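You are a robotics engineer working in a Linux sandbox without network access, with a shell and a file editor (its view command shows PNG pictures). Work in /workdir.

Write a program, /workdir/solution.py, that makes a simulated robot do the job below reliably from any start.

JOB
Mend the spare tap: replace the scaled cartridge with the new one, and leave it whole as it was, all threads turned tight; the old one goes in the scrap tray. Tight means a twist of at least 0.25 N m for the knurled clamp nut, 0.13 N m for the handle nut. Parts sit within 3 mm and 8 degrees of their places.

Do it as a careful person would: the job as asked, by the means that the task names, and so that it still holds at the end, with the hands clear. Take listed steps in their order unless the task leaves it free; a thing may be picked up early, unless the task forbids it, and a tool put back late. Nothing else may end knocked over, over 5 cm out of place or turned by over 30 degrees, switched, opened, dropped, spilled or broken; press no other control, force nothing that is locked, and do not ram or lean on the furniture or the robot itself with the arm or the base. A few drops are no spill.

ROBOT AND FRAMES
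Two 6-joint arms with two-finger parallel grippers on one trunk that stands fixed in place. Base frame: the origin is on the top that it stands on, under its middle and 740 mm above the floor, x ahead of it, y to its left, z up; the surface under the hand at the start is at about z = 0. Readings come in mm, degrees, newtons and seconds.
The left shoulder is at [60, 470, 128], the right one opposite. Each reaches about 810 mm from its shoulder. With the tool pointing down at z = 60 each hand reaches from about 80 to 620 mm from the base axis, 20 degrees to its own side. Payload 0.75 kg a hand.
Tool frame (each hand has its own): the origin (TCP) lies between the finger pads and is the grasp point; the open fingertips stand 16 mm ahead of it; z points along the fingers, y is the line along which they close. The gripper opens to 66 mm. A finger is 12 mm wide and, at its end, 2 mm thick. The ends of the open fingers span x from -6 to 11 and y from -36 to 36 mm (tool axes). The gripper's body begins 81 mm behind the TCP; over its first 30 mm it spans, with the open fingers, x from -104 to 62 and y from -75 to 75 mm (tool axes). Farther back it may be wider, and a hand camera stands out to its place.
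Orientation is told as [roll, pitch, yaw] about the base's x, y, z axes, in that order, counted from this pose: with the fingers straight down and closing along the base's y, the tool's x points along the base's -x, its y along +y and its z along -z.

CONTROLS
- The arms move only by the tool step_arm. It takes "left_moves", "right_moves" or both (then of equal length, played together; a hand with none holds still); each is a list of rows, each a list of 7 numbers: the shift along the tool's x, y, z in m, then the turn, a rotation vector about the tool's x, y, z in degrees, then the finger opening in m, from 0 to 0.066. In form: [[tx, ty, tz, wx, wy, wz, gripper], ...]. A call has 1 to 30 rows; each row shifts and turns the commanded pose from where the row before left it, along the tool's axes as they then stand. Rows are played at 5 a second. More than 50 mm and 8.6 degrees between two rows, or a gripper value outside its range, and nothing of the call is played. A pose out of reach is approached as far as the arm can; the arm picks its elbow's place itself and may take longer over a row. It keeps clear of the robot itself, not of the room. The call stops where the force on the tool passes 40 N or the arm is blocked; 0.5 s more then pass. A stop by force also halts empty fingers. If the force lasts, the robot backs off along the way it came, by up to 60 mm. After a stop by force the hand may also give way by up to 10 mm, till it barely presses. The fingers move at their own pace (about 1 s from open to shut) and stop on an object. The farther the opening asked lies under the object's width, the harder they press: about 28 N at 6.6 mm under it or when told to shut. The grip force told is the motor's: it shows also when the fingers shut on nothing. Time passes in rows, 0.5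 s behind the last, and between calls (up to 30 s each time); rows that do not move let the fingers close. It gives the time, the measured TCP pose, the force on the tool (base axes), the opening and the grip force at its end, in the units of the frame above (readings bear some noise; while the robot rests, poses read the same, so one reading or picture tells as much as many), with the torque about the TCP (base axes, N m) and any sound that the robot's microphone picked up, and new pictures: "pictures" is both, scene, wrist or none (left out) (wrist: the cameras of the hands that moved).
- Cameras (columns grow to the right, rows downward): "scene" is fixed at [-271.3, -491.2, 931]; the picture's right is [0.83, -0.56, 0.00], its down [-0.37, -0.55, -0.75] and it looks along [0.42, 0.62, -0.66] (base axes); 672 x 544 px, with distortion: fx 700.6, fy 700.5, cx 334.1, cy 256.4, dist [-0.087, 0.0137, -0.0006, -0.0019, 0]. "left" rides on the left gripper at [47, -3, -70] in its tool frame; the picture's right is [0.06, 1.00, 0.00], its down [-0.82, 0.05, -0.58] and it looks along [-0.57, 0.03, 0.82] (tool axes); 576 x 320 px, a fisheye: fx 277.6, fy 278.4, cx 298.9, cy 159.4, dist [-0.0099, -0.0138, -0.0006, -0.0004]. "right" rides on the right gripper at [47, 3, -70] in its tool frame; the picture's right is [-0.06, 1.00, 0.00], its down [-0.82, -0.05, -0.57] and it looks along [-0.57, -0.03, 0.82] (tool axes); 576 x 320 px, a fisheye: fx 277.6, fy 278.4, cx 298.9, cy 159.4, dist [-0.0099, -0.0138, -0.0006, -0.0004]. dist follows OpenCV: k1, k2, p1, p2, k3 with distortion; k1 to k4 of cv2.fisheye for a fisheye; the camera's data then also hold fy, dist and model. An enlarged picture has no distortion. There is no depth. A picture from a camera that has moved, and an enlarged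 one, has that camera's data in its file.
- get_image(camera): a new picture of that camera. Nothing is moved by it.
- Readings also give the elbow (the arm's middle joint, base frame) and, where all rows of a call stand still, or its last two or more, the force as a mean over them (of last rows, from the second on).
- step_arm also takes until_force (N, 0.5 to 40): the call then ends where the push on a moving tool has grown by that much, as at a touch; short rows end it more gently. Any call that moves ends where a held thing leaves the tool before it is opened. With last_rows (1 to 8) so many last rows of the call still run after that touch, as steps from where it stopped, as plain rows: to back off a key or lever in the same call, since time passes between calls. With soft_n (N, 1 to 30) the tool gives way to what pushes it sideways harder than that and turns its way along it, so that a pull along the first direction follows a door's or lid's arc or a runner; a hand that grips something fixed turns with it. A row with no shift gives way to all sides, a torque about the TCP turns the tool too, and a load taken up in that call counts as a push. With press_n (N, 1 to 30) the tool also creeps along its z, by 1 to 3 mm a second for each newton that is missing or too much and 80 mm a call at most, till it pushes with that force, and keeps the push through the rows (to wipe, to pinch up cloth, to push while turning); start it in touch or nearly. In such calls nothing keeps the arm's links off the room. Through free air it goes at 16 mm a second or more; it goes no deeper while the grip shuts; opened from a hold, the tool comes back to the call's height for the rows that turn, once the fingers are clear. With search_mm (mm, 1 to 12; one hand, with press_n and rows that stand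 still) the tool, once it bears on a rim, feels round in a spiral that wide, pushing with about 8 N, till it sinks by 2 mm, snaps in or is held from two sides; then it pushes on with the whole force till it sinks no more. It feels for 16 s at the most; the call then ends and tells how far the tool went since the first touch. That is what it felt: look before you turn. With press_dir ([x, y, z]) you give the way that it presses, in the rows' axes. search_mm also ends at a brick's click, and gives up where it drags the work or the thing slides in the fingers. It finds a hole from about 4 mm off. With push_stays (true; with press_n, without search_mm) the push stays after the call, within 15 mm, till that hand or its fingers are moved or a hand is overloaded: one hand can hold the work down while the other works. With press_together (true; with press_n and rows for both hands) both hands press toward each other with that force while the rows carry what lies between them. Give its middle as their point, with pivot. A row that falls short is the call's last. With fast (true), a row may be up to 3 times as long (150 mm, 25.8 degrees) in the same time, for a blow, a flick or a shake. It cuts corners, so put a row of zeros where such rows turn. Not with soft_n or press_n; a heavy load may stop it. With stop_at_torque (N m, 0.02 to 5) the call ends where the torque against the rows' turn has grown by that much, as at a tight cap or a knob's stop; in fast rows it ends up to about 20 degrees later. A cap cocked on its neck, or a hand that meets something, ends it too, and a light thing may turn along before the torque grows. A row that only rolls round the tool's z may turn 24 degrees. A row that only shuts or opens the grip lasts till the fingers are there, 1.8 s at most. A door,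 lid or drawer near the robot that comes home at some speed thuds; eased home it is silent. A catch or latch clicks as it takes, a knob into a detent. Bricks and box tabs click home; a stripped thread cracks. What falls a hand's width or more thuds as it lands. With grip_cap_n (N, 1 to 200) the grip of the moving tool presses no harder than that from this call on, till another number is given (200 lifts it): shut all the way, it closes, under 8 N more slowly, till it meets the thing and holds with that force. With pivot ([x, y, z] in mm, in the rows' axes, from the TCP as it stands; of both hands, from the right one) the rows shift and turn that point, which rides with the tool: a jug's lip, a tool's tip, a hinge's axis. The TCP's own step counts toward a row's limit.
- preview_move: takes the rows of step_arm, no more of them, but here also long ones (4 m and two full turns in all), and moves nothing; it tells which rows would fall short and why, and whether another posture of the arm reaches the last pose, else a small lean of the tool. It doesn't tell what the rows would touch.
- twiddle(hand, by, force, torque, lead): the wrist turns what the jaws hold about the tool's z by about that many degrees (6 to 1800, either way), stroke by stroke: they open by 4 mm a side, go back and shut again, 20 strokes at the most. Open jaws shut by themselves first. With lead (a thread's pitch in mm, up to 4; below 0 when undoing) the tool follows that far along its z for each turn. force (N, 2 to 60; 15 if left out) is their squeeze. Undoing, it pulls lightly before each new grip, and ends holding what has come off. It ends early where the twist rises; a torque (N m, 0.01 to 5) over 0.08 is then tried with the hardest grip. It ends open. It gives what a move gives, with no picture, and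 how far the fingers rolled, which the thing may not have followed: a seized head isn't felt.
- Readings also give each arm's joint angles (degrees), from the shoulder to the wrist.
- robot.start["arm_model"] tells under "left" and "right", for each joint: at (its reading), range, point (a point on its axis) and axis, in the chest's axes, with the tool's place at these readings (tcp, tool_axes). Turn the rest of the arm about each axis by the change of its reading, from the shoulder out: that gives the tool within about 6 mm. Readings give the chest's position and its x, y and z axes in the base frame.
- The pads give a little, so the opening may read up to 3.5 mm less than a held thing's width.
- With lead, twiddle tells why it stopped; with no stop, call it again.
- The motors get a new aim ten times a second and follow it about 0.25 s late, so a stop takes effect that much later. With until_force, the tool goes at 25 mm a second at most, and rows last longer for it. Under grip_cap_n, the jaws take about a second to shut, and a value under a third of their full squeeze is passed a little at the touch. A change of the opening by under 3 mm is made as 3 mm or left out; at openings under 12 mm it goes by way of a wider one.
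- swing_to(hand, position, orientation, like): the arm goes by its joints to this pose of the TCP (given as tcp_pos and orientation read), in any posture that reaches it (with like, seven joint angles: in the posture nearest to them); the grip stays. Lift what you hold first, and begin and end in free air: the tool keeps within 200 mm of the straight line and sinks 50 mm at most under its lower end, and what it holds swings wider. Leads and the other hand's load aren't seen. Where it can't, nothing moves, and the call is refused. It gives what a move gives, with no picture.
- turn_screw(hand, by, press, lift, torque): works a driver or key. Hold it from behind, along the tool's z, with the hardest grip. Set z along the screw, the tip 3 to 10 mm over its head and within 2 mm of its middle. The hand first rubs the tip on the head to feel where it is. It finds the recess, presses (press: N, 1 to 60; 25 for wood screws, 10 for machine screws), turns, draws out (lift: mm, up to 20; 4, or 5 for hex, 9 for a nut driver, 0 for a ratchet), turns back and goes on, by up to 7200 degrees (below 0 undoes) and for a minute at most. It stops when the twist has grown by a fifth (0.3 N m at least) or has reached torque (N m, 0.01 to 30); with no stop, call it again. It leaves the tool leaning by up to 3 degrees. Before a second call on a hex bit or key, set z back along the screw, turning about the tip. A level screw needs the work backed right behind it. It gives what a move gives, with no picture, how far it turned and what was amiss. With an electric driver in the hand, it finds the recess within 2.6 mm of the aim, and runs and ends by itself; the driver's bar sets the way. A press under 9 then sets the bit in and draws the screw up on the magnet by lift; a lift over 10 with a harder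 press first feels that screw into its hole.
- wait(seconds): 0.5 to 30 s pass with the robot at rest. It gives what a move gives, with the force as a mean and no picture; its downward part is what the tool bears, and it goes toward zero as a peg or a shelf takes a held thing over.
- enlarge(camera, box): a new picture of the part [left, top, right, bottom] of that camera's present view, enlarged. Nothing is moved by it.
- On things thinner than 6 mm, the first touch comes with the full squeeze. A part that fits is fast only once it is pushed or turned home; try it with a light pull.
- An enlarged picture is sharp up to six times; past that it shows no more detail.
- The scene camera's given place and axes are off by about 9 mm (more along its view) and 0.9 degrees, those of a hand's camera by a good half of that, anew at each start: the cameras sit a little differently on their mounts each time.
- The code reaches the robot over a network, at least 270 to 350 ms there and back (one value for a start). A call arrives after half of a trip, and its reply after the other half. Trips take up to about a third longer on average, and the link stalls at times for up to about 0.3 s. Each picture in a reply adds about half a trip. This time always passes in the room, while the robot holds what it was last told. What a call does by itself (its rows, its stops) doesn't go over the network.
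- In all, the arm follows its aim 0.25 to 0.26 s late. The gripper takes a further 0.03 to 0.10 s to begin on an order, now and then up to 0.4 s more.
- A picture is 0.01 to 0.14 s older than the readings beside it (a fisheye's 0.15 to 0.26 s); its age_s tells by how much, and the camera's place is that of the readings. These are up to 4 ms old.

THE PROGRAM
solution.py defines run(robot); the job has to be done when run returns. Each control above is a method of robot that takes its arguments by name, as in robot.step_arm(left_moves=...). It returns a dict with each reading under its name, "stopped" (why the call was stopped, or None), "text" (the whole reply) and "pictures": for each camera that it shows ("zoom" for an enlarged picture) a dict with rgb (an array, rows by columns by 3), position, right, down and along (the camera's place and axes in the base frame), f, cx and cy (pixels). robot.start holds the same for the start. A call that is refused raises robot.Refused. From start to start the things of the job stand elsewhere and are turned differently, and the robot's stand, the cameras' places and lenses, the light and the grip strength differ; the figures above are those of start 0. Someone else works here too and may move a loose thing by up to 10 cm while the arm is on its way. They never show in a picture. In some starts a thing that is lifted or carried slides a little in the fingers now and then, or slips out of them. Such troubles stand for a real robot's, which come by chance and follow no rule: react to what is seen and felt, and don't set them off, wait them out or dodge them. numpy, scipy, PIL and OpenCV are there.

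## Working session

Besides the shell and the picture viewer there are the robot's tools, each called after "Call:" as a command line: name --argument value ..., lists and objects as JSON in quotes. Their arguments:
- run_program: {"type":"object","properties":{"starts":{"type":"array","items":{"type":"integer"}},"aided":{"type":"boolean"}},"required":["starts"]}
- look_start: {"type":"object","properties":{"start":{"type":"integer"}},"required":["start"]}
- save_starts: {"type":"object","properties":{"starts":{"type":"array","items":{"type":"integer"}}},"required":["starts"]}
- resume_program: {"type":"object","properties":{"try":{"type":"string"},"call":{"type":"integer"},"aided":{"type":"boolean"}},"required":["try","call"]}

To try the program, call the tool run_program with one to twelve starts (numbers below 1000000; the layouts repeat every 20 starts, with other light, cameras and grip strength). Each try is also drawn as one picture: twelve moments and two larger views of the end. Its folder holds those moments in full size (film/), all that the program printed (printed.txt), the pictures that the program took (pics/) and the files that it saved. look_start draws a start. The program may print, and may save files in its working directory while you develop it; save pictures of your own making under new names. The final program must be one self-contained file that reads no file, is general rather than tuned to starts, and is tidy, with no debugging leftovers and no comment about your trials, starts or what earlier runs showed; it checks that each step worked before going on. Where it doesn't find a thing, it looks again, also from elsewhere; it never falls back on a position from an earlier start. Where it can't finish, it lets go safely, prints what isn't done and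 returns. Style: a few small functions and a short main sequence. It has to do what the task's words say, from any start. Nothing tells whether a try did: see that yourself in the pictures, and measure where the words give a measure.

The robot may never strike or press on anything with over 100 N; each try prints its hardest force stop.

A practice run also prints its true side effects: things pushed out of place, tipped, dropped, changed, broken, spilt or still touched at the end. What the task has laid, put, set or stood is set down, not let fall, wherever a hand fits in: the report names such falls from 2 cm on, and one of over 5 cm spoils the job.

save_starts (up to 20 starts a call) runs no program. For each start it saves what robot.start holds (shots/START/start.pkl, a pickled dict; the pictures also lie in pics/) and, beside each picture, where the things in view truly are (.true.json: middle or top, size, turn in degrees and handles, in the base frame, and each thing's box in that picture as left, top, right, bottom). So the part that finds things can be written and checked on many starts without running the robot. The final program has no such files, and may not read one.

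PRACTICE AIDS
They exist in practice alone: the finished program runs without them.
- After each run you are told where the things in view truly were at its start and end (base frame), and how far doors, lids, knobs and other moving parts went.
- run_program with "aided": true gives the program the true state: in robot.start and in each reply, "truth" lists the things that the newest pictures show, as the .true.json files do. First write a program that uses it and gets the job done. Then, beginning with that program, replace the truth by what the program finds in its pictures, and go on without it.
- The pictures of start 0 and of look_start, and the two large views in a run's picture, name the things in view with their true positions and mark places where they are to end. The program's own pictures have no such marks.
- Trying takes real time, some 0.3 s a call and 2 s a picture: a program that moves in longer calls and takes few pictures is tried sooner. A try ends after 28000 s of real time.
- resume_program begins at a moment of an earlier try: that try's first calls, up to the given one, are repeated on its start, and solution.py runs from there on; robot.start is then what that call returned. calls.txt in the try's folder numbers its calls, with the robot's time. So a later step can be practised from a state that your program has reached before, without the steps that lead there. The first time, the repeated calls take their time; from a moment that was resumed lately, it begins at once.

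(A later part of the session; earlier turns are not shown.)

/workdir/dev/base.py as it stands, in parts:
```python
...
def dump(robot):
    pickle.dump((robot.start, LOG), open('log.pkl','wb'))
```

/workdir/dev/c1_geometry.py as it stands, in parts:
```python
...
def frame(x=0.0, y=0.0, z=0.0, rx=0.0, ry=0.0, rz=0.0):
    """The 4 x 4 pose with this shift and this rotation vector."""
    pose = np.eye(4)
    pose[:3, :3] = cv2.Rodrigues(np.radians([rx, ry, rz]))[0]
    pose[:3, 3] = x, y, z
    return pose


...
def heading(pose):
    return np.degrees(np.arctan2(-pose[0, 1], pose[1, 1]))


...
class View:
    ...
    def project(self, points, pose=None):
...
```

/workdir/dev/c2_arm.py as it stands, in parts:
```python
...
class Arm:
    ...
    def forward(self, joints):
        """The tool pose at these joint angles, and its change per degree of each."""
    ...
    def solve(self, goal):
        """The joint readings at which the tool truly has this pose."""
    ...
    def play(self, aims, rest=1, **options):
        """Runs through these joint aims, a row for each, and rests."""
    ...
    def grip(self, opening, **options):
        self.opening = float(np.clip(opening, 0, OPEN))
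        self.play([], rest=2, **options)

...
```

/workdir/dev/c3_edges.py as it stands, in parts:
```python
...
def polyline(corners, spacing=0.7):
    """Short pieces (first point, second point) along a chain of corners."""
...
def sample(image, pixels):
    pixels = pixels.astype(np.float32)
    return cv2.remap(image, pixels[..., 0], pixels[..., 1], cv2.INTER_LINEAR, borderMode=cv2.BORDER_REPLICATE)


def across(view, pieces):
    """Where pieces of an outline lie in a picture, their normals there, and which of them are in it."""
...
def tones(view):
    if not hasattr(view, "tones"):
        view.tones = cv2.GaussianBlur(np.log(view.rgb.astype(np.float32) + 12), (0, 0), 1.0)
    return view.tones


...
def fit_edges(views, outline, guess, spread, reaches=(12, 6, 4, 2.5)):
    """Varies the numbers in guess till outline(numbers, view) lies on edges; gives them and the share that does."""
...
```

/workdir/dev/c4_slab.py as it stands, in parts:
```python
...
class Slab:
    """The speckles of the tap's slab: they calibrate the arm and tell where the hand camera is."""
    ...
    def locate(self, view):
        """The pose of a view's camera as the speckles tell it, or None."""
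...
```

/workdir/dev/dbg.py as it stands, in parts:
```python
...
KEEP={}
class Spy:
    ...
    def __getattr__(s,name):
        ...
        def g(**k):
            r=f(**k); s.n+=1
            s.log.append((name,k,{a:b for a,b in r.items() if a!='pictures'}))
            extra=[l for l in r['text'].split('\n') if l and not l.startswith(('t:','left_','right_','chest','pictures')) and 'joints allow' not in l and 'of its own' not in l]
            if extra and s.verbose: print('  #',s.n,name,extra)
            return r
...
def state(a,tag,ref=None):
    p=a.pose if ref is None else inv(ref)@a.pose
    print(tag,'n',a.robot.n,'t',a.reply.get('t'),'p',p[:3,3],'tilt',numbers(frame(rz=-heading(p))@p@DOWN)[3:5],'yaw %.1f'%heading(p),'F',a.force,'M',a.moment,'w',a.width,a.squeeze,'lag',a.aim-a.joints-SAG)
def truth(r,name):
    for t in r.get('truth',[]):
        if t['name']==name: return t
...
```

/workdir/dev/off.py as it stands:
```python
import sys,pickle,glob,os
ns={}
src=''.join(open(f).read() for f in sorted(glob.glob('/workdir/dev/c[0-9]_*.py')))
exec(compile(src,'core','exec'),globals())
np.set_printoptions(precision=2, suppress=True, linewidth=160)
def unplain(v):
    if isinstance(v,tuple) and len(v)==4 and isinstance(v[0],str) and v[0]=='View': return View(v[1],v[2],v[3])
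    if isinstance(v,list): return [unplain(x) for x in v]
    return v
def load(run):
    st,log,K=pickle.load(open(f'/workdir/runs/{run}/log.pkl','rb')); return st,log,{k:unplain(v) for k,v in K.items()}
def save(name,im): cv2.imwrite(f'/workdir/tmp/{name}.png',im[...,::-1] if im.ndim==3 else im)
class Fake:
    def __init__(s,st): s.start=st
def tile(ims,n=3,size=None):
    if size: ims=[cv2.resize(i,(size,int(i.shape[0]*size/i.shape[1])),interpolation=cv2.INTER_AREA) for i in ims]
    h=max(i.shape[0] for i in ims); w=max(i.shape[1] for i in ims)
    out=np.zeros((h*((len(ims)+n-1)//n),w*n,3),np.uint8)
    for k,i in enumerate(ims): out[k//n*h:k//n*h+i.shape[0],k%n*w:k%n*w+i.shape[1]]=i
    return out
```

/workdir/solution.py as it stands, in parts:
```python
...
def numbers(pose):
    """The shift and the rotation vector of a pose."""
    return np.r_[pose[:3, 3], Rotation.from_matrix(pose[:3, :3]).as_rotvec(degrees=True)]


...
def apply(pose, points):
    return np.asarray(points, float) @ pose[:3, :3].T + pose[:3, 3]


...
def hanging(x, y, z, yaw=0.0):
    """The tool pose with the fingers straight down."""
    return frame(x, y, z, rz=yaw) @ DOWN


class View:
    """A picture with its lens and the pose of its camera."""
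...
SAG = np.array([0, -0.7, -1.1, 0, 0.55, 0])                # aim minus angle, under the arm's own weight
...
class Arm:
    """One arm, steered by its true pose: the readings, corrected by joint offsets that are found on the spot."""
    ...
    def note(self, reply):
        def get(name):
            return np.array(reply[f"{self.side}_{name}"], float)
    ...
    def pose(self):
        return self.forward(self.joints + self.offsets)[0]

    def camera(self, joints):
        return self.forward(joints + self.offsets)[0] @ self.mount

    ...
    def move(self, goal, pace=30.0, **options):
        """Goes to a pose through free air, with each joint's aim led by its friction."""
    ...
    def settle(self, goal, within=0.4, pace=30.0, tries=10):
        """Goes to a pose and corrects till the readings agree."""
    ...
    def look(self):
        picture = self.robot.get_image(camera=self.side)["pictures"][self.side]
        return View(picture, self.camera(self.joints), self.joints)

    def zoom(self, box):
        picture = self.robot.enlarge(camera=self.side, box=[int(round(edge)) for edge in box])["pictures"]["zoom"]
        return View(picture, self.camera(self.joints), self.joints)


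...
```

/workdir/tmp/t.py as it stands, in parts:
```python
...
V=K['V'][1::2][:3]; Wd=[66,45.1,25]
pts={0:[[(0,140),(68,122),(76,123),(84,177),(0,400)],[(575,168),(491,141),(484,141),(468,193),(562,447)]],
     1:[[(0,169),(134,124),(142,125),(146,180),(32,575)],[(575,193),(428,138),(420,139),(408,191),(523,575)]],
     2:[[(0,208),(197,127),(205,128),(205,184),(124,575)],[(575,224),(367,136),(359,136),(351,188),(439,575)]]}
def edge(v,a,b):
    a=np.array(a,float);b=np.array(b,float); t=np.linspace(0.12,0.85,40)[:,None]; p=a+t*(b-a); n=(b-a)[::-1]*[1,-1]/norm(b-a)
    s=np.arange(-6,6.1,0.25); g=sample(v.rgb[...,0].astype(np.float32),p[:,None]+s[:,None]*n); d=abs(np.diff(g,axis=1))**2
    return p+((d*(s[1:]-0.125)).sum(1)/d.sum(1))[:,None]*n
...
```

```bash
cd /workdir; cat >> tmp/t.py <<'E'
E_={(k,i):[edge(v,pts[i][k][a],pts[i][k][a+1]) for a in (0,2,3)] for i,v in enumerate(V) for k in (0,1)}
def model(x): return np.array([[x[0],x[1],-5],[x[2],x[3],16],[x[2],x[4],16],[x[5],x[4],16],[x[6],x[7],-15]])
def res(x):
    M=frame(0,x[8],x[9],0,0,x[10])@mount; r=[]
    for (k,i),L in E_.items():
        c=V[i].project((model(x)+[0,Wd[i]/2,0])*[1,2*k-1,1],M)
        for (a,b),p in zip(((0,1),(2,3),(3,4)),L):
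            n=(c[b]-c[a])[::-1]*[1,-1]/norm(c[b]-c[a]); r.append((p-c[a])@n)
    return np.concatenate(r)
o=least_squares(res,[14,10,9,2,0,-1.5,-10,0,0,2.6,0],loss='soft_l1',f_scale=.3); print(model(o.x),o.x[8:],np.median(abs(o.fun)))
E
python3 tmp/t.py | tail -6
```

```text
[ 47.07  -6.16 -69.17 -28.49 -26.54  83.66] [558. 558.] [256.7 231.1] [66.0, 66.0, 66.0, 66.0, None, None, 45.1, 45.1, None, None, 25.0, 25.0, None, None, 0.0, 0.0, None, None, 0.0]
[[ 12.42  11.46  -5.  ]
 [  8.29   1.94  16.  ]
 [  8.29  -0.11  16.  ]
 [ -1.65  -0.11  16.  ]
 [-12.56   2.96 -15.  ]] [-0.62  2.56  0.48] 0.13388227882154213
```

```bash
cd /workdir; cat > dev/c5_cal.py <<'E'

FINGER = ([(12.42, 11.46, -5), (8.29, 1.94, 16)], [(8.29, -0.11, 16), (-1.65, -0.11, 16), (-12.56, 2.96, -15)])


def best_guess(view, outline, guesses):
    """Of many guesses, those whose outlines lie best along the picture's edges come first."""
    smooth = cv2.GaussianBlur(tones(view), (0, 0), 1.0)
    gx, gy = cv2.Sobel(smooth, -1, 1, 0) / 8, cv2.Sobel(smooth, -1, 0, 1) / 8
    xx, yy, xy = (gx * gx).sum(axis=2), (gy * gy).sum(axis=2), (gx * gy).sum(axis=2)
    field = np.dstack([xx - yy, 2 * xy]) / (xx + yy + 0.012 ** 2)[..., None]
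    scores = []
    for guess in guesses:
        pixels, normals, inside = across(view, outline(guess, view))
        doubled = np.c_[normals[:, 0] ** 2 - normals[:, 1] ** 2, 2 * normals[:, 0] * normals[:, 1]]
        scores.append(np.mean((sample(field, pixels[None])[0] * doubled).sum(axis=1) * inside))
    return np.array(guesses)[np.argsort(scores)[::-1]]


def fit_mount(arm):
    """Corrects the camera's mount by the outline of the open fingers."""
    view = arm.zoom([175, 55, 435, 315])
    view.pose = arm.mount
    finger = np.concatenate([polyline(chain) for chain in FINGER]) + [0, arm.width / 2, 0]
    fingers = np.concatenate([finger, finger * [1, -1, 1]])

    def outline(values, _):
        return apply(frame(*values), fingers)
    steps = np.arange(-10, 10.1, 1.0)
    guesses = best_guess(view, outline, [(x, y, z, 0, 0, 0) for x in steps for y in steps for z in steps[::2]])
    fits = [fit_edges([view], outline, guess, [4, 4, 4, 0.3, 0.3, 0.6]) for guess in guesses[:4]]
    found, share = max(fits, key=lambda fit: fit[1])
    print('mount', found, share)
    if share > 0.6:
        arm.mount = inv(frame(*found)) @ arm.mount
    return share > 0.6


def calibrate(arm, middle):
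    views = []
    for yaw, height, pitch in ((0, 290, 0), (50, 245, 12), (100, 285, -8), (75, 240, 0), (20, 240, -10),
                               (-20, 250, 15), (-60, 290, 5), (-100, 245, 0), (-130, 270, 12)):
        back = 40 - np.tan(np.radians(pitch)) * (height - 60)
        arm.move(hanging(*middle[:2], height, yaw) @ frame(x=back, ry=pitch), rest=2)
        views.append(arm.look())
    slab = Slab(middle)
    slab.calibrate(arm, views)
    return slab, views

E
cat >> dev/dbg.py <<'E'
def keep_state(a,slab,**more):
    pickle.dump(dict(arm={k:v for k,v in a.__dict__.items() if k not in('robot','reply')},slab=slab.__dict__,more=more),open('state.pkl','wb'))
def restore(robot,run):
    S=pickle.load(open(f'/workdir/runs/{run}/state.pkl','rb'))
    a=Arm.__new__(Arm); a.__dict__.update(S['arm']); a.robot=robot
    a.note(robot.wait(seconds=0.5))
    slab=Slab.__new__(Slab); slab.__dict__.update(S['slab'])
    return a,slab,S['more']
def zoom_at(a,p,r):
    v=View(a.robot.lens,a.camera(a.joints)); c=v.project(p); h=max(48,r/norm(p-v.pose[:3,3])*278)
    return a.zoom([max(0,c[0]-h),max(0,c[1]-h),min(576,c[0]+h),min(320,c[1]+h)])
E
cat > dev/e4.py <<'E'
def main(robot):
    robot.lens=robot.start['pictures']['left']
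    a=Arm(robot,'left')
    c=np.array(truth(robot.start,'handle nut')['centre'])
    fit_mount(a)
    a.move(hanging(*a.pose[:2,3],310))
    slab,V=calibrate(a,c+[0,20,0]); KEEP['cal']=V
    print(slab.found[:10],np.median(norm(slab.miss,axis=1)),len(slab.patches))
    Z=[]
    for yaw,pitch,h in ((-90,0,230),(-60,25,230),(0,0,230),(0,35,225),(90,0,230)):
        a.settle(hanging(c[0],c[1],h,yaw)@frame(x=10+pitch*1.6,ry=-pitch))
        v=a.look(); p=slab.locate(v); print(slab.count,numbers(inv(a.pose)@p@inv(a.mount)))
        z=zoom_at(a,c+[0,0,-15],40); z.pose=p; Z.append(z)
    KEEP['Z']=Z
    keep_state(a,slab,c=c)
E
cat > dev/mk.sh <<'E'
#!/bin/sh
cd /workdir; cat dev/c[0-9]_*.py dev/dbg.py dev/$1.py > solution.py
E
cat > dev/out.sh <<'E'
#!/bin/sh
cd /workdir; d=$(ls -d runs/*/ | tail -1); echo $d; cat ${d}out.txt
E
chmod +x dev/*.sh; dev/mk.sh e4
```

```text
(no output)
```

Call:
run_program --starts '[0]' --aided true

```text
start 0: the program ran to its end; ended at 142 s after 75 calls; force stops 0; side effects: none; picture: runs/007_start0/film.png
truly, at the start (base frame, mm): new cartridge middle [69.0, 69.0, 41.0], turned -1.0 degrees; tap handle middle [270.0, 237.0, 154.0], turned -180.0 degrees; dome cover middle [270.0, 202.0, 117.0], turned 180.0 degrees; handle nut middle [270.0, 203.0, 174.0], turned -180.0 degrees; scrap top [287.0, -13.0, 4.0], turned 125.0 degrees; water filter base middle [270.0, -518.0, 34.0], turned -90.0 degrees; housing seal middle [405.0, -427.0, 19.0], turned -90.0 degrees; housing seal middle [405.0, -517.0, 19.0], turned -90.0 degrees; sediment cartridge middle [305.0, -282.0, 50.0], turned -90.0 degrees; seal rest middle [405.0, -517.0, 8.0], turned -90.0 degrees; carbon cartridge middle [205.0, -282.0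, 50.0], turned -90.0 degrees; mineral cartridge middle [405.0, -282.0, 50.0], turned -90.0 degrees; housing seal middle [405.0, -607.0, 19.0], turned -90.0 degrees; spare tap body middle [270.0, 243.0, 58.0], turned 180.0 degrees; leaflet middle [576.0, -517.0, 133.0], turned -90.0 degrees; flow knob middle [325.0, -203.0, 13.0], turned -90.0 degrees
truly, at the end (base frame, mm): new cartridge middle [69.0, 69.0, 41.0], turned -1.0 degrees; tap handle middle [270.0, 237.0, 154.0], turned -180.0 degrees; dome cover middle [270.0, 202.0, 117.0], turned 180.0 degrees; handle nut middle [270.0, 203.0, 174.0], turned -180.0 degrees; scrap top [287.0, -13.0, 4.0], turned 125.0 degrees; spare tap body middle [270.0, 243.0, 58.0], turned 180.0 degrees; scrap tray middle [287.0, -13.0, 11.0], turned 125.0 degrees; water filter base middle [270.0, -518.0, 34.0], turned -90.0 degrees; leaflet middle [524.0, 92.0, 133.0], turned -97.0 degrees; housing seal middle [405.0, -427.0, 19.0], turned -90.0 degrees; housing seal middle [405.0, -517.0, 19.0], turned -90.0 degrees; sediment cartridge middle [305.0, -282.0, 50.0], turned -90.0 degrees; seal rest middle [405.0, -517.0, 8.0], turned -90.0 degrees; carbon cartridge middle [205.0, -282.0, 50.0], turned -90.0 degrees; mineral cartridge middle [405.0, -282.0, 50.0], turned -90.0 degrees; housing seal middle [405.0, -607.0, 19.0], turned -90.0 degrees
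```

```bash
cd /workdir; dev/out.sh | grep -v taken; cat > tmp/t.py <<'E'
exec(open('dev/off.py').read())
st,log,K=load(sorted(os.listdir('runs'))[-1])
save('a',tile([v.rgb for v in K['Z']]+[tile([v.rgb for v in K['cal']],2,288)[:576]],3))
E
python3 tmp/t.py
```

```text
runs/007_start0/
mount [ 0.04  4.18 -2.58  0.18  0.08 -0.47] 0.9367918
[ 0.28  0.06 -2.16 -1.95  1.26 -0.09  0.42 -0.15 -0.16  3.19] 0.08829299437104873 612
186 [ 0.03  0.11 -0.05  0.02  0.13 -0.04]
90 [ 0.03 -0.74 -0.56 -0.12 -0.15 -0.03]
344 [ 0.29 -0.1   0.23 -0.05 -0.18 -0.05]
90 [ 1.05  0.8   0.73 -0.13 -0.13 -0.  ]
351 [-0.24 -0.58 -0.26 -0.05  0.   -0.12]
```

View /workdir/tmp/a.png

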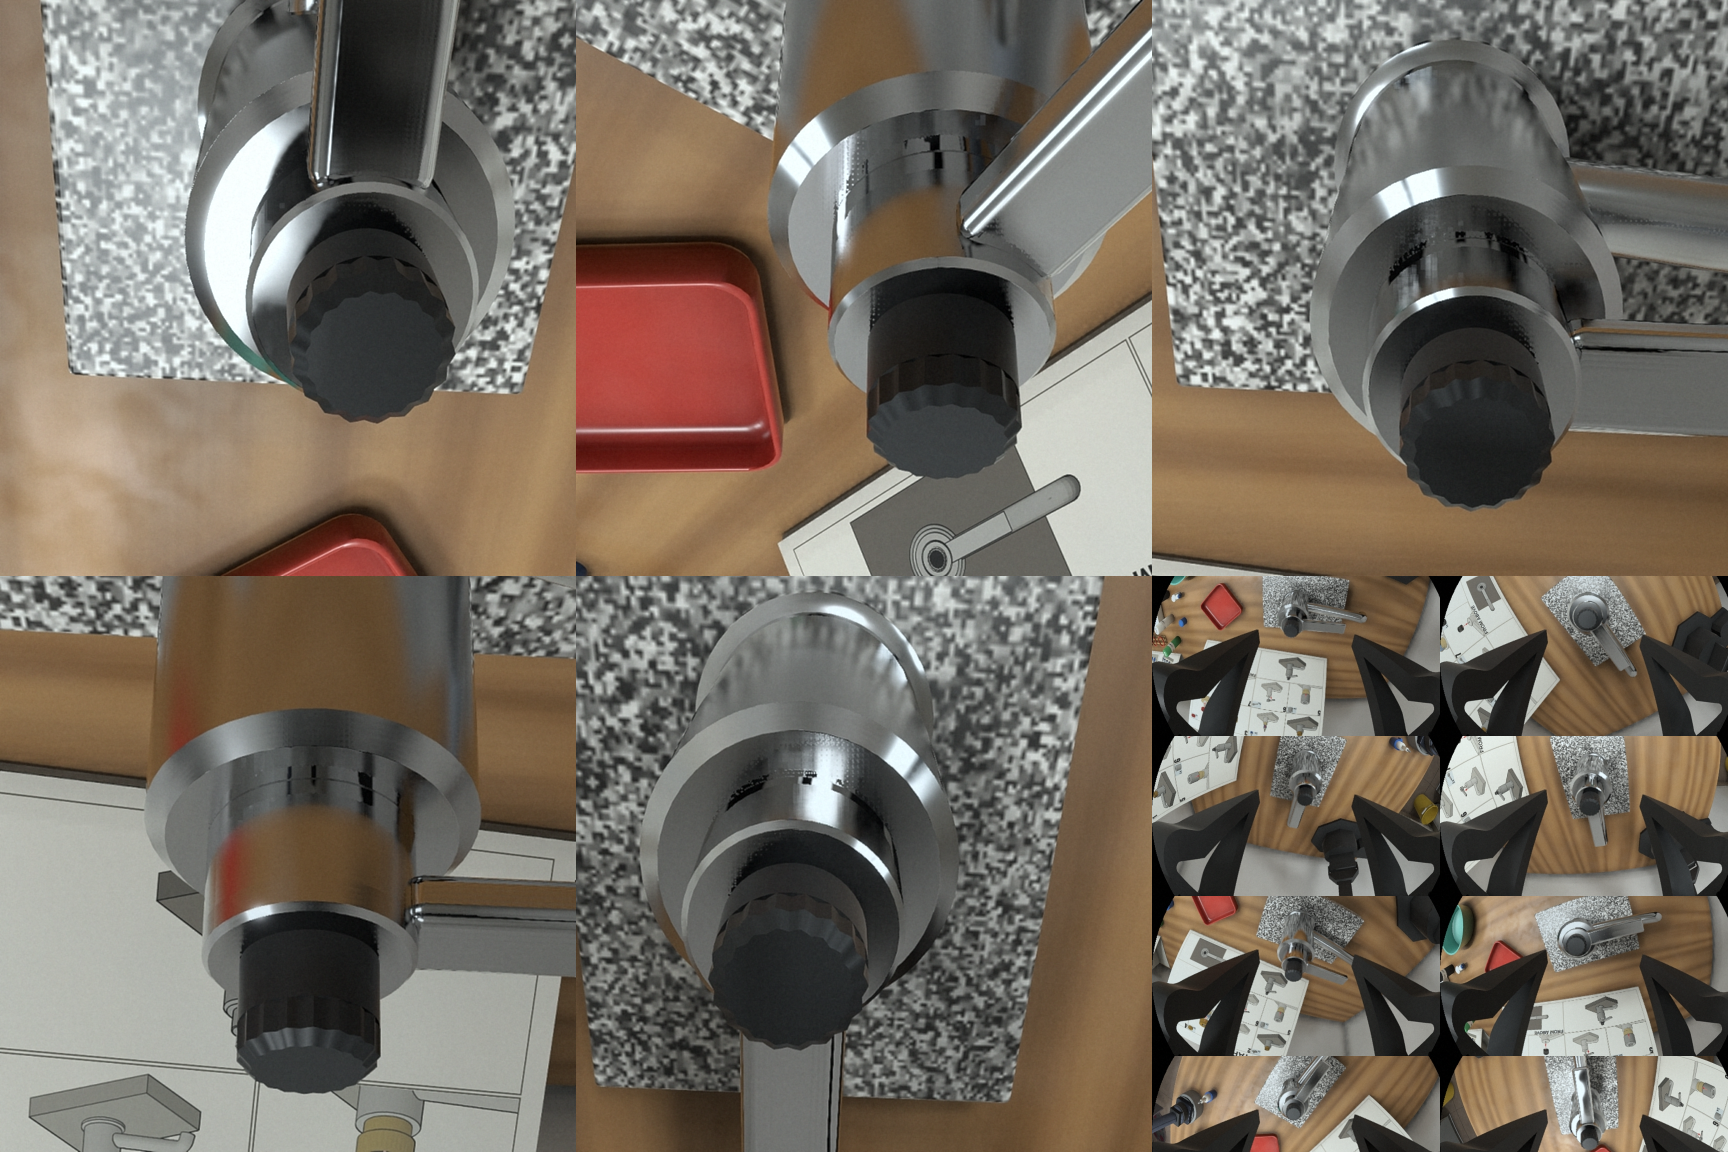

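```bash
cd /workdir; cat >> dev/off.py <<'E'
def field(v):
    if not hasattr(v,'fld'):
        s=tones(v); gx,gy=cv2.Sobel(s,-1,1,0)/8,cv2.Sobel(s,-1,0,1)/8
        xx,yy,xy=(gx*gx).sum(2),(gy*gy).sum(2),(gx*gy).sum(2)
        v.fld=np.dstack([xx-yy,2*xy])/(xx+yy+0.02**2)[...,None]
    return v.fld
def circ(r,z,n=90):
    t=np.linspace(0,2*np.pi,n,endpoint=False)[:,None]+[0,0.002]
    return np.dstack([r*np.cos(t),r*np.sin(t),np.full(t.shape,float(z))])
def cscore(V,T,r,z):
    s=0
    for v in V:
        p,n,ins=across(v,apply(T,circ(r,z))); d=np.c_[n[:,0]**2-n[:,1]**2,2*n[:,0]*n[:,1]]
        s+=np.mean((sample(field(v),p[None])[0]*d).sum(1)*ins)
    return s/len(V)
def peaks(V,T,rs,zs,n=12):
    S=np.array([[cscore(V,T,r,z) for r in rs] for z in zs]).astype(np.float32)
    m=(S==cv2.dilate(S,np.ones((7,5))))
    out=sorted([(round(float(S[i,j]),2),round(float(rs[j]),2),round(float(zs[i]),2)) for i,j in zip(*np.nonzero(m))],reverse=True)[:n]
    return out,S
def draw(v,pieces,col=(0,255,0),im=None):
    im=v.rgb.copy() if im is None else im
    for p in v.project(pieces[:,0]):
        if abs(p).max()<5000: im[max(0,int(round(p[1]))):int(round(p[1]))+1,max(0,int(round(p[0]))):int(round(p[0]))+1]=col; cv2.circle(im,tuple(int(round(c)) for c in p),1,col,-1)
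    return im
E
cat > tmp/t.py <<'E'
exec(open('dev/off.py').read())
st,log,K=load('007_start0'); V=K['Z']
# axis by triangulating the nut's top
px=[(372,353),(943-576,441),(1477-1152,448),(308,1066-576),(789-576,990-576)]
o=least_squares(lambda p:np.concatenate([v.project(p)-np.array(u) for v,u in zip(V,px)]),[270,203,183]); print(o.x,o.fun)
c=o.x
best=max(((cscore(V,frame(c[0]+dx,c[1]+dy,0),r,z),dx,dy,r,z) for dx in np.arange(-.6,.7,.3) for dy in np.arange(-.6,.7,.3) for r in np.arange(14.5,17,.3) for z in c[2]-18+np.arange(-2,1,.4))); print(best)
T=frame(c[0]+best[1],c[1]+best[2],0)
print(peaks(V,T,np.arange(6,34,.2),np.arange(135,190,.3))[0])
print(peaks(V,T,np.arange(20,36,.2),np.arange(25,45,.3),4)[0])
E
python3 tmp/t.py
```

```text
[280.17 208.29 182.42] [-4.65 -2.25  1.97 -0.06 -0.62  3.98  0.17  1.01  0.43 -2.86]
(np.float64(0.549091893807119), np.float64(0.0), np.float64(0.0), np.float64(16.000000000000004), np.float64(165.21899768613662))
[(0.55, 16.0, 165.0), (0.51, 17.0, 164.1), (0.47, 10.8, 180.9), (0.45, 23.8, 142.8), (0.45, 8.6, 183.0), (0.4, 10.8, 165.0), (0.38, 27.4, 139.2), (0.35, 11.0, 175.8), (0.27, 17.2, 165.9), (0.26, 9.8, 161.4), (0.24, 11.0, 162.0), (0.23, 11.2, 157.5)]
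[(0.14, 30.4, 37.6), (0.14, 26.6, 42.1), (0.13, 26.2, 38.2), (0.13, 25.8, 35.2)]
```

```bash
cd /workdir; sed -i "s/and 'of its own' not in l\]/and 'of its own' not in l and l!='taken']/" dev/dbg.py
cat >> dev/dbg.py <<'E'
def roll(a,deg,rise=0.,step=20.,**k):
    n=int(abs(deg)/step)+1
    rows=[[0,0,-rise/n/1000,0,0,-deg/n,a.opening/1000]]*n+[[0]*6+[a.opening/1000]]
    a.note(a.robot.step_arm(left_moves=rows,**k)); 
    a.aim=a.aim+np.linalg.solve(a.forward(a.joints)[1],[0,0,rise,0,0,0])+[0,0,0,0,0,deg]
    if a.reply['stopped']: a.aim=a.joints+SAG; print('stopped',a.reply['stopped'])
def nudge(a,dz,dx=0,dy=0,**k):
    return a.play([a.aim+np.linalg.solve(a.forward(a.joints)[1],[dx,dy,dz,0,0,0])],**k)
def snap(a,slab,name,p,r):
    v=a.look(); q=slab.locate(v)
    if q is not None: print('  locate',name,slab.count,numbers(inv(a.pose)@q@inv(a.mount)))
    z=zoom_at(a,np.array(p,float),r)
    if q is not None: z.pose=q
    KEEP.setdefault(name,[]).append(z); KEEP.setdefault(name+'_w',[]).append(v)
def side(a,name,p,r=45):
    s=View(a.robot.scene); c=s.project(np.array(p,float)+[-10,-5,0]); h=r
    KEEP.setdefault(name,[]).append(View(a.robot.enlarge(camera='scene',box=[int(c[0]-h),int(c[1]-h),int(c[0]+h),int(c[1]+h)])['pictures']['zoom']))
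def setup(robot,run):
    st=pickle.load(open('/workdir/shots/0/start.pkl','rb')); robot.lens=st['pictures']['left']; robot.scene=st['pictures']['scene']
    return restore(robot,run)
def tell(a,*names):
    for t in a.robot.get_image(camera='scene').get('truth',[]):
        if any(n in t['name'] for n in names): print('   truth',{k:v for k,v in t.items() if k!='box'})
E
cat > dev/e5.py <<'E'
def main(robot):
    a,slab,more=setup(robot,'007_start0')
    T=frame(280.17,208.29,0)
    a.grip(36)
    a.move(T@hanging(0,0,215,-60)); a.move(T@hanging(0,0,215,-200)); print(a.settle(T@hanging(0,0,205,-200)))
    print(a.settle(T@hanging(0,0,184,-200),pace=8)); state(a,'at',T)
    snap(a,slab,'Z',T[:3,3]+[0,0,175],25)
    a.grip(0); state(a,'grip',T)
    snap(a,slab,'Z',T[:3,3]+[0,0,175],25); side(a,'S',T[:3,3]+[0,0,175])
    for s in range(8):
        for d in ([2,2,2,4,10,40,240] if s==0 else [300]):
            roll(a,d,d/360*1.0); state(a,f'roll{d}',T)
        z=a.pose[2,3]
        nudge(a,2.5,rest=2); state(a,'pull',T); tell(a,'handle nut')
        if a.pose[2,3]-z>1.2: 
            nudge(a,2.5,rest=2); state(a,'pull2',T)
            if a.pose[2,3]-z>3: break
            nudge(a,-2.5)
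        nudge(a,-2.5)
        a.grip(34); roll(a,-300); print(a.settle(T@hanging(0,0,z,-200))); a.grip(0)
    a.move(T@hanging(0,0,225,heading(a.pose)),pace=8)
    snap(a,slab,'Z',T[:3,3]+[0,0,195],45); side(a,'S',T[:3,3]+[0,0,185]); tell(a,'nut')
    keep_state(a,slab,T=T)
E
dev/mk.sh e5
cat > dev/show.py <<'E'
exec(open('/workdir/dev/off.py').read())
run=sorted(os.listdir('/workdir/runs'))[-1]
st,log,K=load(run)
ims=[]
for k in sys.argv[1].split(','):
    if ':' in k:
        k,i=k.split(':',1); ims+=[K[k][int(j)].rgb for j in i.split('/')]
    else: ims+=[v.rgb for v in K[k]]
save('a',tile(ims,int(sys.argv[2]) if len(sys.argv)>2 else 3,int(sys.argv[3]) if len(sys.argv)>3 else 450))
E
```

```text
(no output)
```

Call:
resume_program --try "007_start0" --call 75 --aided true

```text
start 0: the program ran to its end; ended at 399 s after 155 calls; force stops 0; side effects: tp knob is still touched; picture: runs/008_start0/film.png
truly, at the start (base frame, mm): new cartridge middle [69.0, 69.0, 41.0], turned -1.0 degrees; tap handle middle [270.0, 237.0, 154.0], turned -180.0 degrees; dome cover middle [270.0, 202.0, 117.0], turned 180.0 degrees; handle nut middle [270.0, 203.0, 174.0], turned -180.0 degrees; scrap top [287.0, -13.0, 4.0], turned 125.0 degrees; water filter base middle [270.0, -518.0, 34.0], turned -90.0 degrees; housing seal middle [405.0, -427.0, 19.0], turned -90.0 degrees; housing seal middle [405.0, -517.0, 19.0], turned -90.0 degrees; sediment cartridge middle [305.0, -282.0, 50.0], turned -90.0 degrees; seal rest middle [405.0, -517.0, 8.0], turned -90.0 degrees; carbon cartridge middle [205.0, -282.0, 50.0], turned -90.0 degrees; mineral cartridge middle [405.0, -282.0, 50.0], turned -90.0 degrees; housing seal middle [405.0, -607.0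, 19.0], turned -90.0 degrees; spare tap body middle [270.0, 243.0, 58.0], turned 180.0 degrees; leaflet middle [576.0, -517.0, 133.0], turned -90.0 degrees; flow knob middle [325.0, -203.0, 13.0], turned -90.0 degrees
truly, at the end (base frame, mm): new cartridge middle [69.0, 69.0, 41.0], turned -1.0 degrees; tap handle middle [269.0, 236.0, 153.0], turned 179.0 degrees; dome cover middle [268.0, 202.0, 117.0], turned 179.0 degrees; handle nut middle [271.0, 202.0, 217.0], turned 38.0 degrees; scaled cartridge middle [268.0, 204.0, 132.0], turned 179.0 degrees; scrap top [287.0, -13.0, 4.0], turned 125.0 degrees; spare tap body middle [269.0, 243.0, 58.0], turned 179.0 degrees; leaflet middle [524.0, 92.0, 133.0], turned -97.0 degrees; water filter base middle [270.0, -518.0, 34.0], turned -90.0 degrees; scrap tray middle [287.0, -13.0, 11.0], turned 125.0 degrees; housing seal middle [405.0, -427.0, 19.0], turned -90.0 degrees; housing seal middle [405.0, -517.0, 19.0], turned -90.0 degrees; sediment cartridge middle [305.0, -282.0, 50.0], turned -90.0 degrees; seal rest middle [405.0, -517.0, 8.0], turned -90.0 degrees; carbon cartridge middle [205.0, -282.0, 50.0], turned -90.0 degrees; mineral cartridge middle [405.0, -282.0, 50.0], turned -90.0 degrees
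```

```bash
cd /workdir; dev/out.sh; python3 dev/show.py Z,S
```

```text
runs/008_start0/
[ 0.06 -0.5  -1.04 -0.09  0.15 -0.04]
[ 0.1   0.28  0.35 -0.01  0.14  0.02]
at n 18 t 173.6 p [ -0.    -0.3  183.65] tilt [0.01 0.14] yaw 160.0 F [ 1.9 -3.  -1. ] M [0.07 0.14 0.  ] w 36.0 0.2 lag [-0.12 -0.33 -0.3  -0.02  0.1  -0.15]
  locate Z 198 [ 0.42 -0.52 -0.38  0.15  0.08 -0.06]
grip n 21 t 177.2 p [  0.5   -0.7  184.28] tilt [0.22 0.44] yaw 160.0 F [ 2.8 -4.3 -0.1] M [0.2  0.17 0.01] w 21.1 27.9 lag [-0.08 -0.19 -0.33 -0.05  0.36 -0.11]
  locate Z 205 [ 0.28 -0.39 -0.3   0.21  0.04 -0.05]
roll2 n 25 t 180.7 p [  0.5   -0.71 184.29] tilt [0.16 0.46] yaw 161.0 F [ 4.  -3.2 -0.1] M [ 0.17  0.04 -0.13] w 21.1 27.5 lag [-0.12 -0.2  -0.32  0.02  0.34  0.85]
roll2 n 26 t 182.1 p [  0.5   -0.61 184.3 ] tilt [0.17 0.5 ] yaw 163.5 F [ 2.7 -3.8  0.3] M [ 0.14  0.05 -0.13] w 21.1 28.4 lag [-0.13 -0.17 -0.36  0.06  0.38  0.33]
roll2 n 27 t 183.3 p [  0.5   -0.6  184.28] tilt [0.25 0.43] yaw 165.3 F [ 0.8 -0.2  0.6] M [ 0.   -0.04 -0.12] w 21.1 28.3 lag [-0.08 -0.18 -0.35 -0.03  0.36  0.6 ]
roll4 n 28 t 184.6 p [  0.49  -0.61 184.3 ] tilt [0.23 0.48] yaw 169.4 F [ 3.6 -3.4  0.1] M [ 0.13  0.07 -0.1 ] w 21.1 28.1 lag [-0.13 -0.16 -0.37  0.05  0.39  0.44]
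roll10 n 29 t 186.0 p [  0.5   -0.5  184.29] tilt [0.29 0.36] yaw 179.5 F [ 0.2 -1.8  0.1] M [ 0.09 -0.07 -0.08] w 21.1 28.0 lag [-0.09 -0.19 -0.35  0.02  0.33  0.39]
roll40 n 30 t 187.7 p [  0.4   -0.21 184.4 ] tilt [0.47 0.16] yaw -140.3 F [-0.3 -1.5  0.6] M [ 0.   -0.07 -0.03] w 21.1 27.4 lag [-0.12 -0.14 -0.4   0.11  0.31  0.08]
roll240 n 31 t 191.4 p [ -0.1   -1.03 184.89] tilt [-0.35  0.37] yaw 99.6 F [ 1.6 -4.8 -2.4] M [ 0.09 -0.2   0.01] w 21.1 27.9 lag [-0.23 -0.17 -0.41 -0.01  0.41  0.16]
pull n 32 t 192.9 p [ -0.2   -1.03 184.99] tilt [-0.35  0.38] yaw 99.8 F [  0.2  -2.6 -13.7] M [-0.16 -0.17 -0.06] w 21.1 27.6 lag [-0.24 -0.22 -0.82 -0.01  0.88 -0.03]
   truth {'name': 'handle nut', 'centre': [270.0, 202.0, 175.0], 'size': [22.0, 22.0, 18.0], 'yaw': 119.0, 'tilt': 0, 'foot_top_z': [166.0, 184.0]}
[-0.73 -0.26  0.06  0.19 -0.05  0.01]
roll300 n 48 t 220.7 p [ -0.59   0.94 185.79] tilt [ 0.23 -0.07] yaw 99.4 F [ 1.6 -3.4 -4.1] M [-0.06 -0.1  -0.03] w 20.6 28.2 lag [ 0.12 -0.25 -0.33 -0.27 -0.07  0.75]
pull n 49 t 222.1 p [ -0.59   1.04 185.79] tilt [ 0.23 -0.06] yaw 99.5 F [  1.4  -2.7 -12. ] M [-0.13 -0.13 -0.04] w 20.6 28.1 lag [ 0.13 -0.3  -0.75 -0.28  0.4   0.68]
   truth {'name': 'handle nut', 'centre': [270.0, 202.0, 175.0], 'size': [22.0, 22.0, 18.0], 'yaw': 56.0, 'tilt': 0, 'foot_top_z': [166.0, 184.0]}
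[-1.59 -0.27  1.77  0.08 -0.15 -0.19]
roll300 n 65 t 249.9 p [ -2.29   1.3  184.86] tilt [ 0.33 -0.43] yaw 100.0 F [ 0.2 -0.1  0.3] M [-0.19 -0.01 -0.02] w 21.1 28.1 lag [-0.13  0.31 -0.12 -0.2  -0.27  0.07]
pull n 66 t 251.3 p [ -2.29   1.4  184.96] tilt [ 0.33 -0.52] yaw 100.2 F [-1.   0.4 -4.3] M [-0.28 -0.05  0.02] w 21.1 28.0 lag [-0.14  0.2  -0.46 -0.15  0.1  -0.14]
   truth {'name': 'handle nut', 'centre': [268.0, 202.0, 176.0], 'size': [22.0, 22.0, 18.0], 'yaw': -8.0, 'tilt': 0, 'foot_top_z': [167.0, 185.0]}
[-0.38 -0.18  0.55  0.2  -0.15  0.11]
roll300 n 82 t 278.8 p [ -2.09  -0.01 184.99] tilt [ 0.24 -0.04] yaw 99.7 F [ 0.1 -2.1 -2.6] M [-0.19 -0.08  0.  ] w 20.9 27.9 lag [-0.21 -0.14 -0.   -0.25  0.1   0.05]
pull n 83 t 280.3 p [ -1.78  -0.2  186.37] tilt [ 0.33 -0.13] yaw 99.9 F [ 1.7 -0.7 -5.2] M [-0.24 -0.07 -0.01] w 20.9 27.6 lag [-0.17 -0.32 -0.01 -0.29  0.16 -0.1 ]
   truth {'name': 'handle nut', 'centre': [268.0, 202.0, 178.0], 'size': [22.0, 22.0, 18.0], 'yaw': -73.0, 'tilt': 0, 'foot_top_z': [169.0, 187.0]}
pull2 n 85 t 282.4 p [ -2.28   0.19 187.47] tilt [ 0.33 -0.23] yaw 99.9 F [ 2.8 -3.5 -5.9] M [-0.21 -0.18  0.03] w 20.9 28.0 lag [-0.22 -0.29 -0.31 -0.24  0.35 -0.15]
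[ 0.04  0.1   0.33  0.07  0.15 -0.29]
roll300 n 94 t 301.2 p [ -2.    -1.16 183.51] tilt [ 0.03 -0.32] yaw 99.8 F [ 2.5 -2.8  5.7] M [ 0.11  0.09 -0.05] w 20.4 27.9 lag [-0.32  0.15  0.06  0.    0.03  0.02]
pull n 95 t 302.8 p [ -1.9   -1.05 183.51] tilt [ 0.03 -0.32] yaw 99.8 F [ 1.6 -3.6 -0.6] M [-0.15 -0.13  0.01] w 20.4 27.9 lag [-0.3   0.08 -0.35  0.    0.5   0.06]
   truth {'name': 'handle nut', 'centre': [268.0, 202.0, 176.0], 'size': [22.0, 22.0, 18.0], 'yaw': -138.0, 'tilt': 0, 'foot_top_z': [167.0, 185.0]}
[-0.55  0.85  0.38 -0.02  0.04  0.02]
roll300 n 111 t 329.9 p [ -1.19  -1.63 185.  ] tilt [ 0.14 -0.05] yaw 99.4 F [-3.2  2.8  0.2] M [-0.15 -0.04 -0.04] w 20.6 28.3 lag [-0.21  0.2   0.09 -0.22 -0.28  0.39]
pull n 112 t 331.4 p [ -1.29  -1.13 185.29] tilt [ 0.13 -0.24] yaw 99.4 F [-3.4  2.2 -4.1] M [-0.15 -0.12  0.04] w 20.6 28.3 lag [-0.23  0.11 -0.24 -0.11 -0.04  0.36]
   truth {'name': 'handle nut', 'centre': [269.0, 202.0, 179.0], 'size': [22.0, 22.0, 18.0], 'yaw': 159.0, 'tilt': 0, 'foot_top_z': [170.0, 188.0]}
[-1.48 -0.31 -0.41  0.18 -0.25 -0.3 ]
roll300 n 128 t 358.4 p [ -1.69  -1.03 185.4 ] tilt [ 0.14 -0.02] yaw 99.9 F [-2.8  1.6  0.3] M [-0.13  0.01 -0.01] w 20.6 27.9 lag [-0.27  0.27 -0.35 -0.24  0.26  0.14]
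pull n 129 t 359.9 p [ -1.58  -1.03 186.9 ] tilt [ 0.14 -0.02] yaw 99.9 F [-3.5  3.1 -1.1] M [-0.15 -0.08  0.01] w 20.6 28.0 lag [-0.26  0.23 -0.5  -0.24  0.45  0.16]
   truth {'name': 'handle nut', 'centre': [268.0, 202.0, 178.0], 'size': [22.0, 22.0, 18.0], 'yaw': 94.0, 'tilt': 0, 'foot_top_z': [169.0, 187.0]}
pull2 n 131 t 362.0 p [ -1.57  -0.94 188.2 ] tilt [ 0.13 -0.12] yaw 99.9 F [-2.9  3.  -4. ] M [-0.17 -0.06 -0.01] w 20.6 27.4 lag [-0.28  0.16 -0.65 -0.19  0.58  0.14]
[-0.7  -1.36  0.58  0.29 -0.15 -0.09]
roll300 n 147 t 389.9 p [ -1.08  -1.02 187.3 ] tilt [ 0.14 -0.03] yaw 99.8 F [-3.5  3.5 -2.3] M [-0.06  0.06  0.01] w 21.1 28.3 lag [-0.09  0.27  0.12 -0.25 -0.25  0.2 ]
pull n 148 t 391.4 p [ -0.87  -1.53 189.1 ] tilt [ 0.13 -0.03] yaw 99.8 F [-3.6  3.8 -3. ] M [-0.17 -0.05  0.01] w 21.1 28.1 lag [-0.12  0.16  0.11 -0.25 -0.13  0.18]
   truth {'name': 'handle nut', 'centre': [269.0, 202.0, 181.0], 'size': [22.0, 22.0, 18.0], 'yaw': 38.0, 'tilt': 0, 'foot_top_z': [171.0, 190.0]}
pull2 n 150 t 393.5 p [ -0.56  -0.82 190.79] tilt [ 0.13 -0.13] yaw 99.9 F [-2.4  3.  -3.7] M [-0.15 -0.06 -0.02] w 21.1 27.9 lag [-0.03  0.15 -0.03 -0.2  -0.06  0.16]
  locate Z 201 [-0.6  -2.21 -0.34  0.12  0.04 -0.94]
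   truth {'name': 'handle nut', 'centre': [271.0, 202.0, 217.0], 'size': [22.0, 22.0, 18.0], 'yaw': 38.0, 'tilt': 0, 'foot_top_z': [208.0, 226.0]}
```

View /workdir/tmp/a.png

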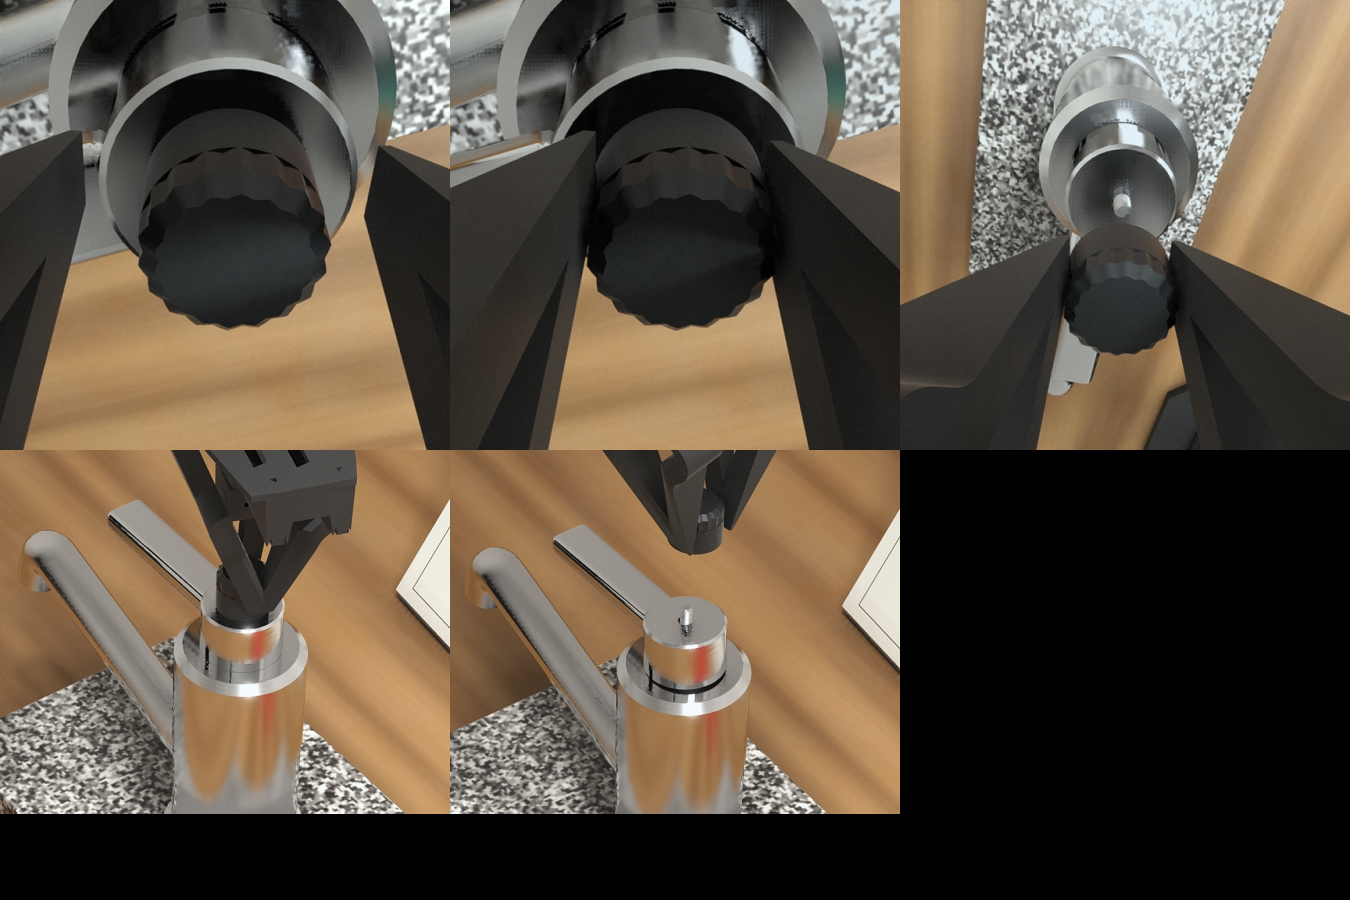

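```bash
cd /workdir
cat > dev/e6.py <<'E'
def main(robot):
    a,slab,more=setup(robot,'007_start0')
    T=frame(280.17,208.29,0)
    a.move(T@hanging(0,0,230,0)); a.move(T@hanging(0,0,215,0))
    for j in range(6):
        st=[0.1,0.15,0.15,0.1,0.1,0.2][j]
        for sg in (1,-1,1):
            out=[];oth=[]
            for k in range(12):
                q=a.joints; d=np.zeros(6); d[j]=st*sg
                a.play([a.aim+d],rest=0); dq=a.joints-q; out.append(dq[j]); dq[j]=0; oth.append(dq)
            print(j,st*sg,np.array(out),'others',abs(np.array(oth)).max(0))
E
dev/mk.sh e6
```

```text
(no output)
```

Call:
resume_program --try "007_start0" --call 75

```text
start 0: the program ran to its end; ended at 388 s after 219 calls; force stops 0; side effects: none; picture: runs/009_start0/film.png
truly, at the start (base frame, mm): new cartridge middle [69.0, 69.0, 41.0], turned -1.0 degrees; tap handle middle [270.0, 237.0, 154.0], turned -180.0 degrees; dome cover middle [270.0, 202.0, 117.0], turned 180.0 degrees; handle nut middle [270.0, 203.0, 174.0], turned -180.0 degrees; scrap top [287.0, -13.0, 4.0], turned 125.0 degrees; water filter base middle [270.0, -518.0, 34.0], turned -90.0 degrees; housing seal middle [405.0, -427.0, 19.0], turned -90.0 degrees; housing seal middle [405.0, -517.0, 19.0], turned -90.0 degrees; sediment cartridge middle [305.0, -282.0, 50.0], turned -90.0 degrees; seal rest middle [405.0, -517.0, 8.0], turned -90.0 degrees; carbon cartridge middle [205.0, -282.0, 50.0], turned -90.0 degrees; mineral cartridge middle [405.0, -282.0, 50.0], turned -90.0 degrees; housing seal middle [405.0, -607.0, 19.0], turned -90.0 degrees; spare tap body middle [270.0, 243.0, 58.0], turned 180.0 degrees; leaflet middle [576.0, -517.0, 133.0],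 turned -90.0 degrees; flow knob middle [325.0, -203.0, 13.0], turned -90.0 degrees
truly, at the end (base frame, mm): new cartridge middle [69.0, 69.0, 41.0], turned -1.0 degrees; tap handle middle [270.0, 237.0, 154.0], turned -180.0 degrees; dome cover middle [270.0, 202.0, 117.0], turned 180.0 degrees; handle nut middle [270.0, 203.0, 174.0], turned -180.0 degrees; scrap top [287.0, -13.0, 4.0], turned 125.0 degrees; spare tap body middle [270.0, 243.0, 58.0], turned 180.0 degrees; scrap tray middle [287.0, -13.0, 11.0], turned 125.0 degrees; leaflet middle [524.0, 92.0, 133.0], turned -97.0 degrees; water filter base middle [270.0, -518.0, 34.0], turned -90.0 degrees; housing seal middle [405.0, -427.0, 19.0], turned -90.0 degrees; housing seal middle [405.0, -517.0, 19.0], turned -90.0 degrees; sediment cartridge middle [305.0, -282.0, 50.0], turned -90.0 degrees; seal rest middle [405.0, -517.0, 8.0], turned -90.0 degrees; carbon cartridge middle [205.0, -282.0, 50.0], turned -90.0 degrees; mineral cartridge middle [405.0, -282.0, 50.0], turned -90.0 degrees; housing seal middle [405.0, -607.0, 19.0], turned -90.0 degrees
```

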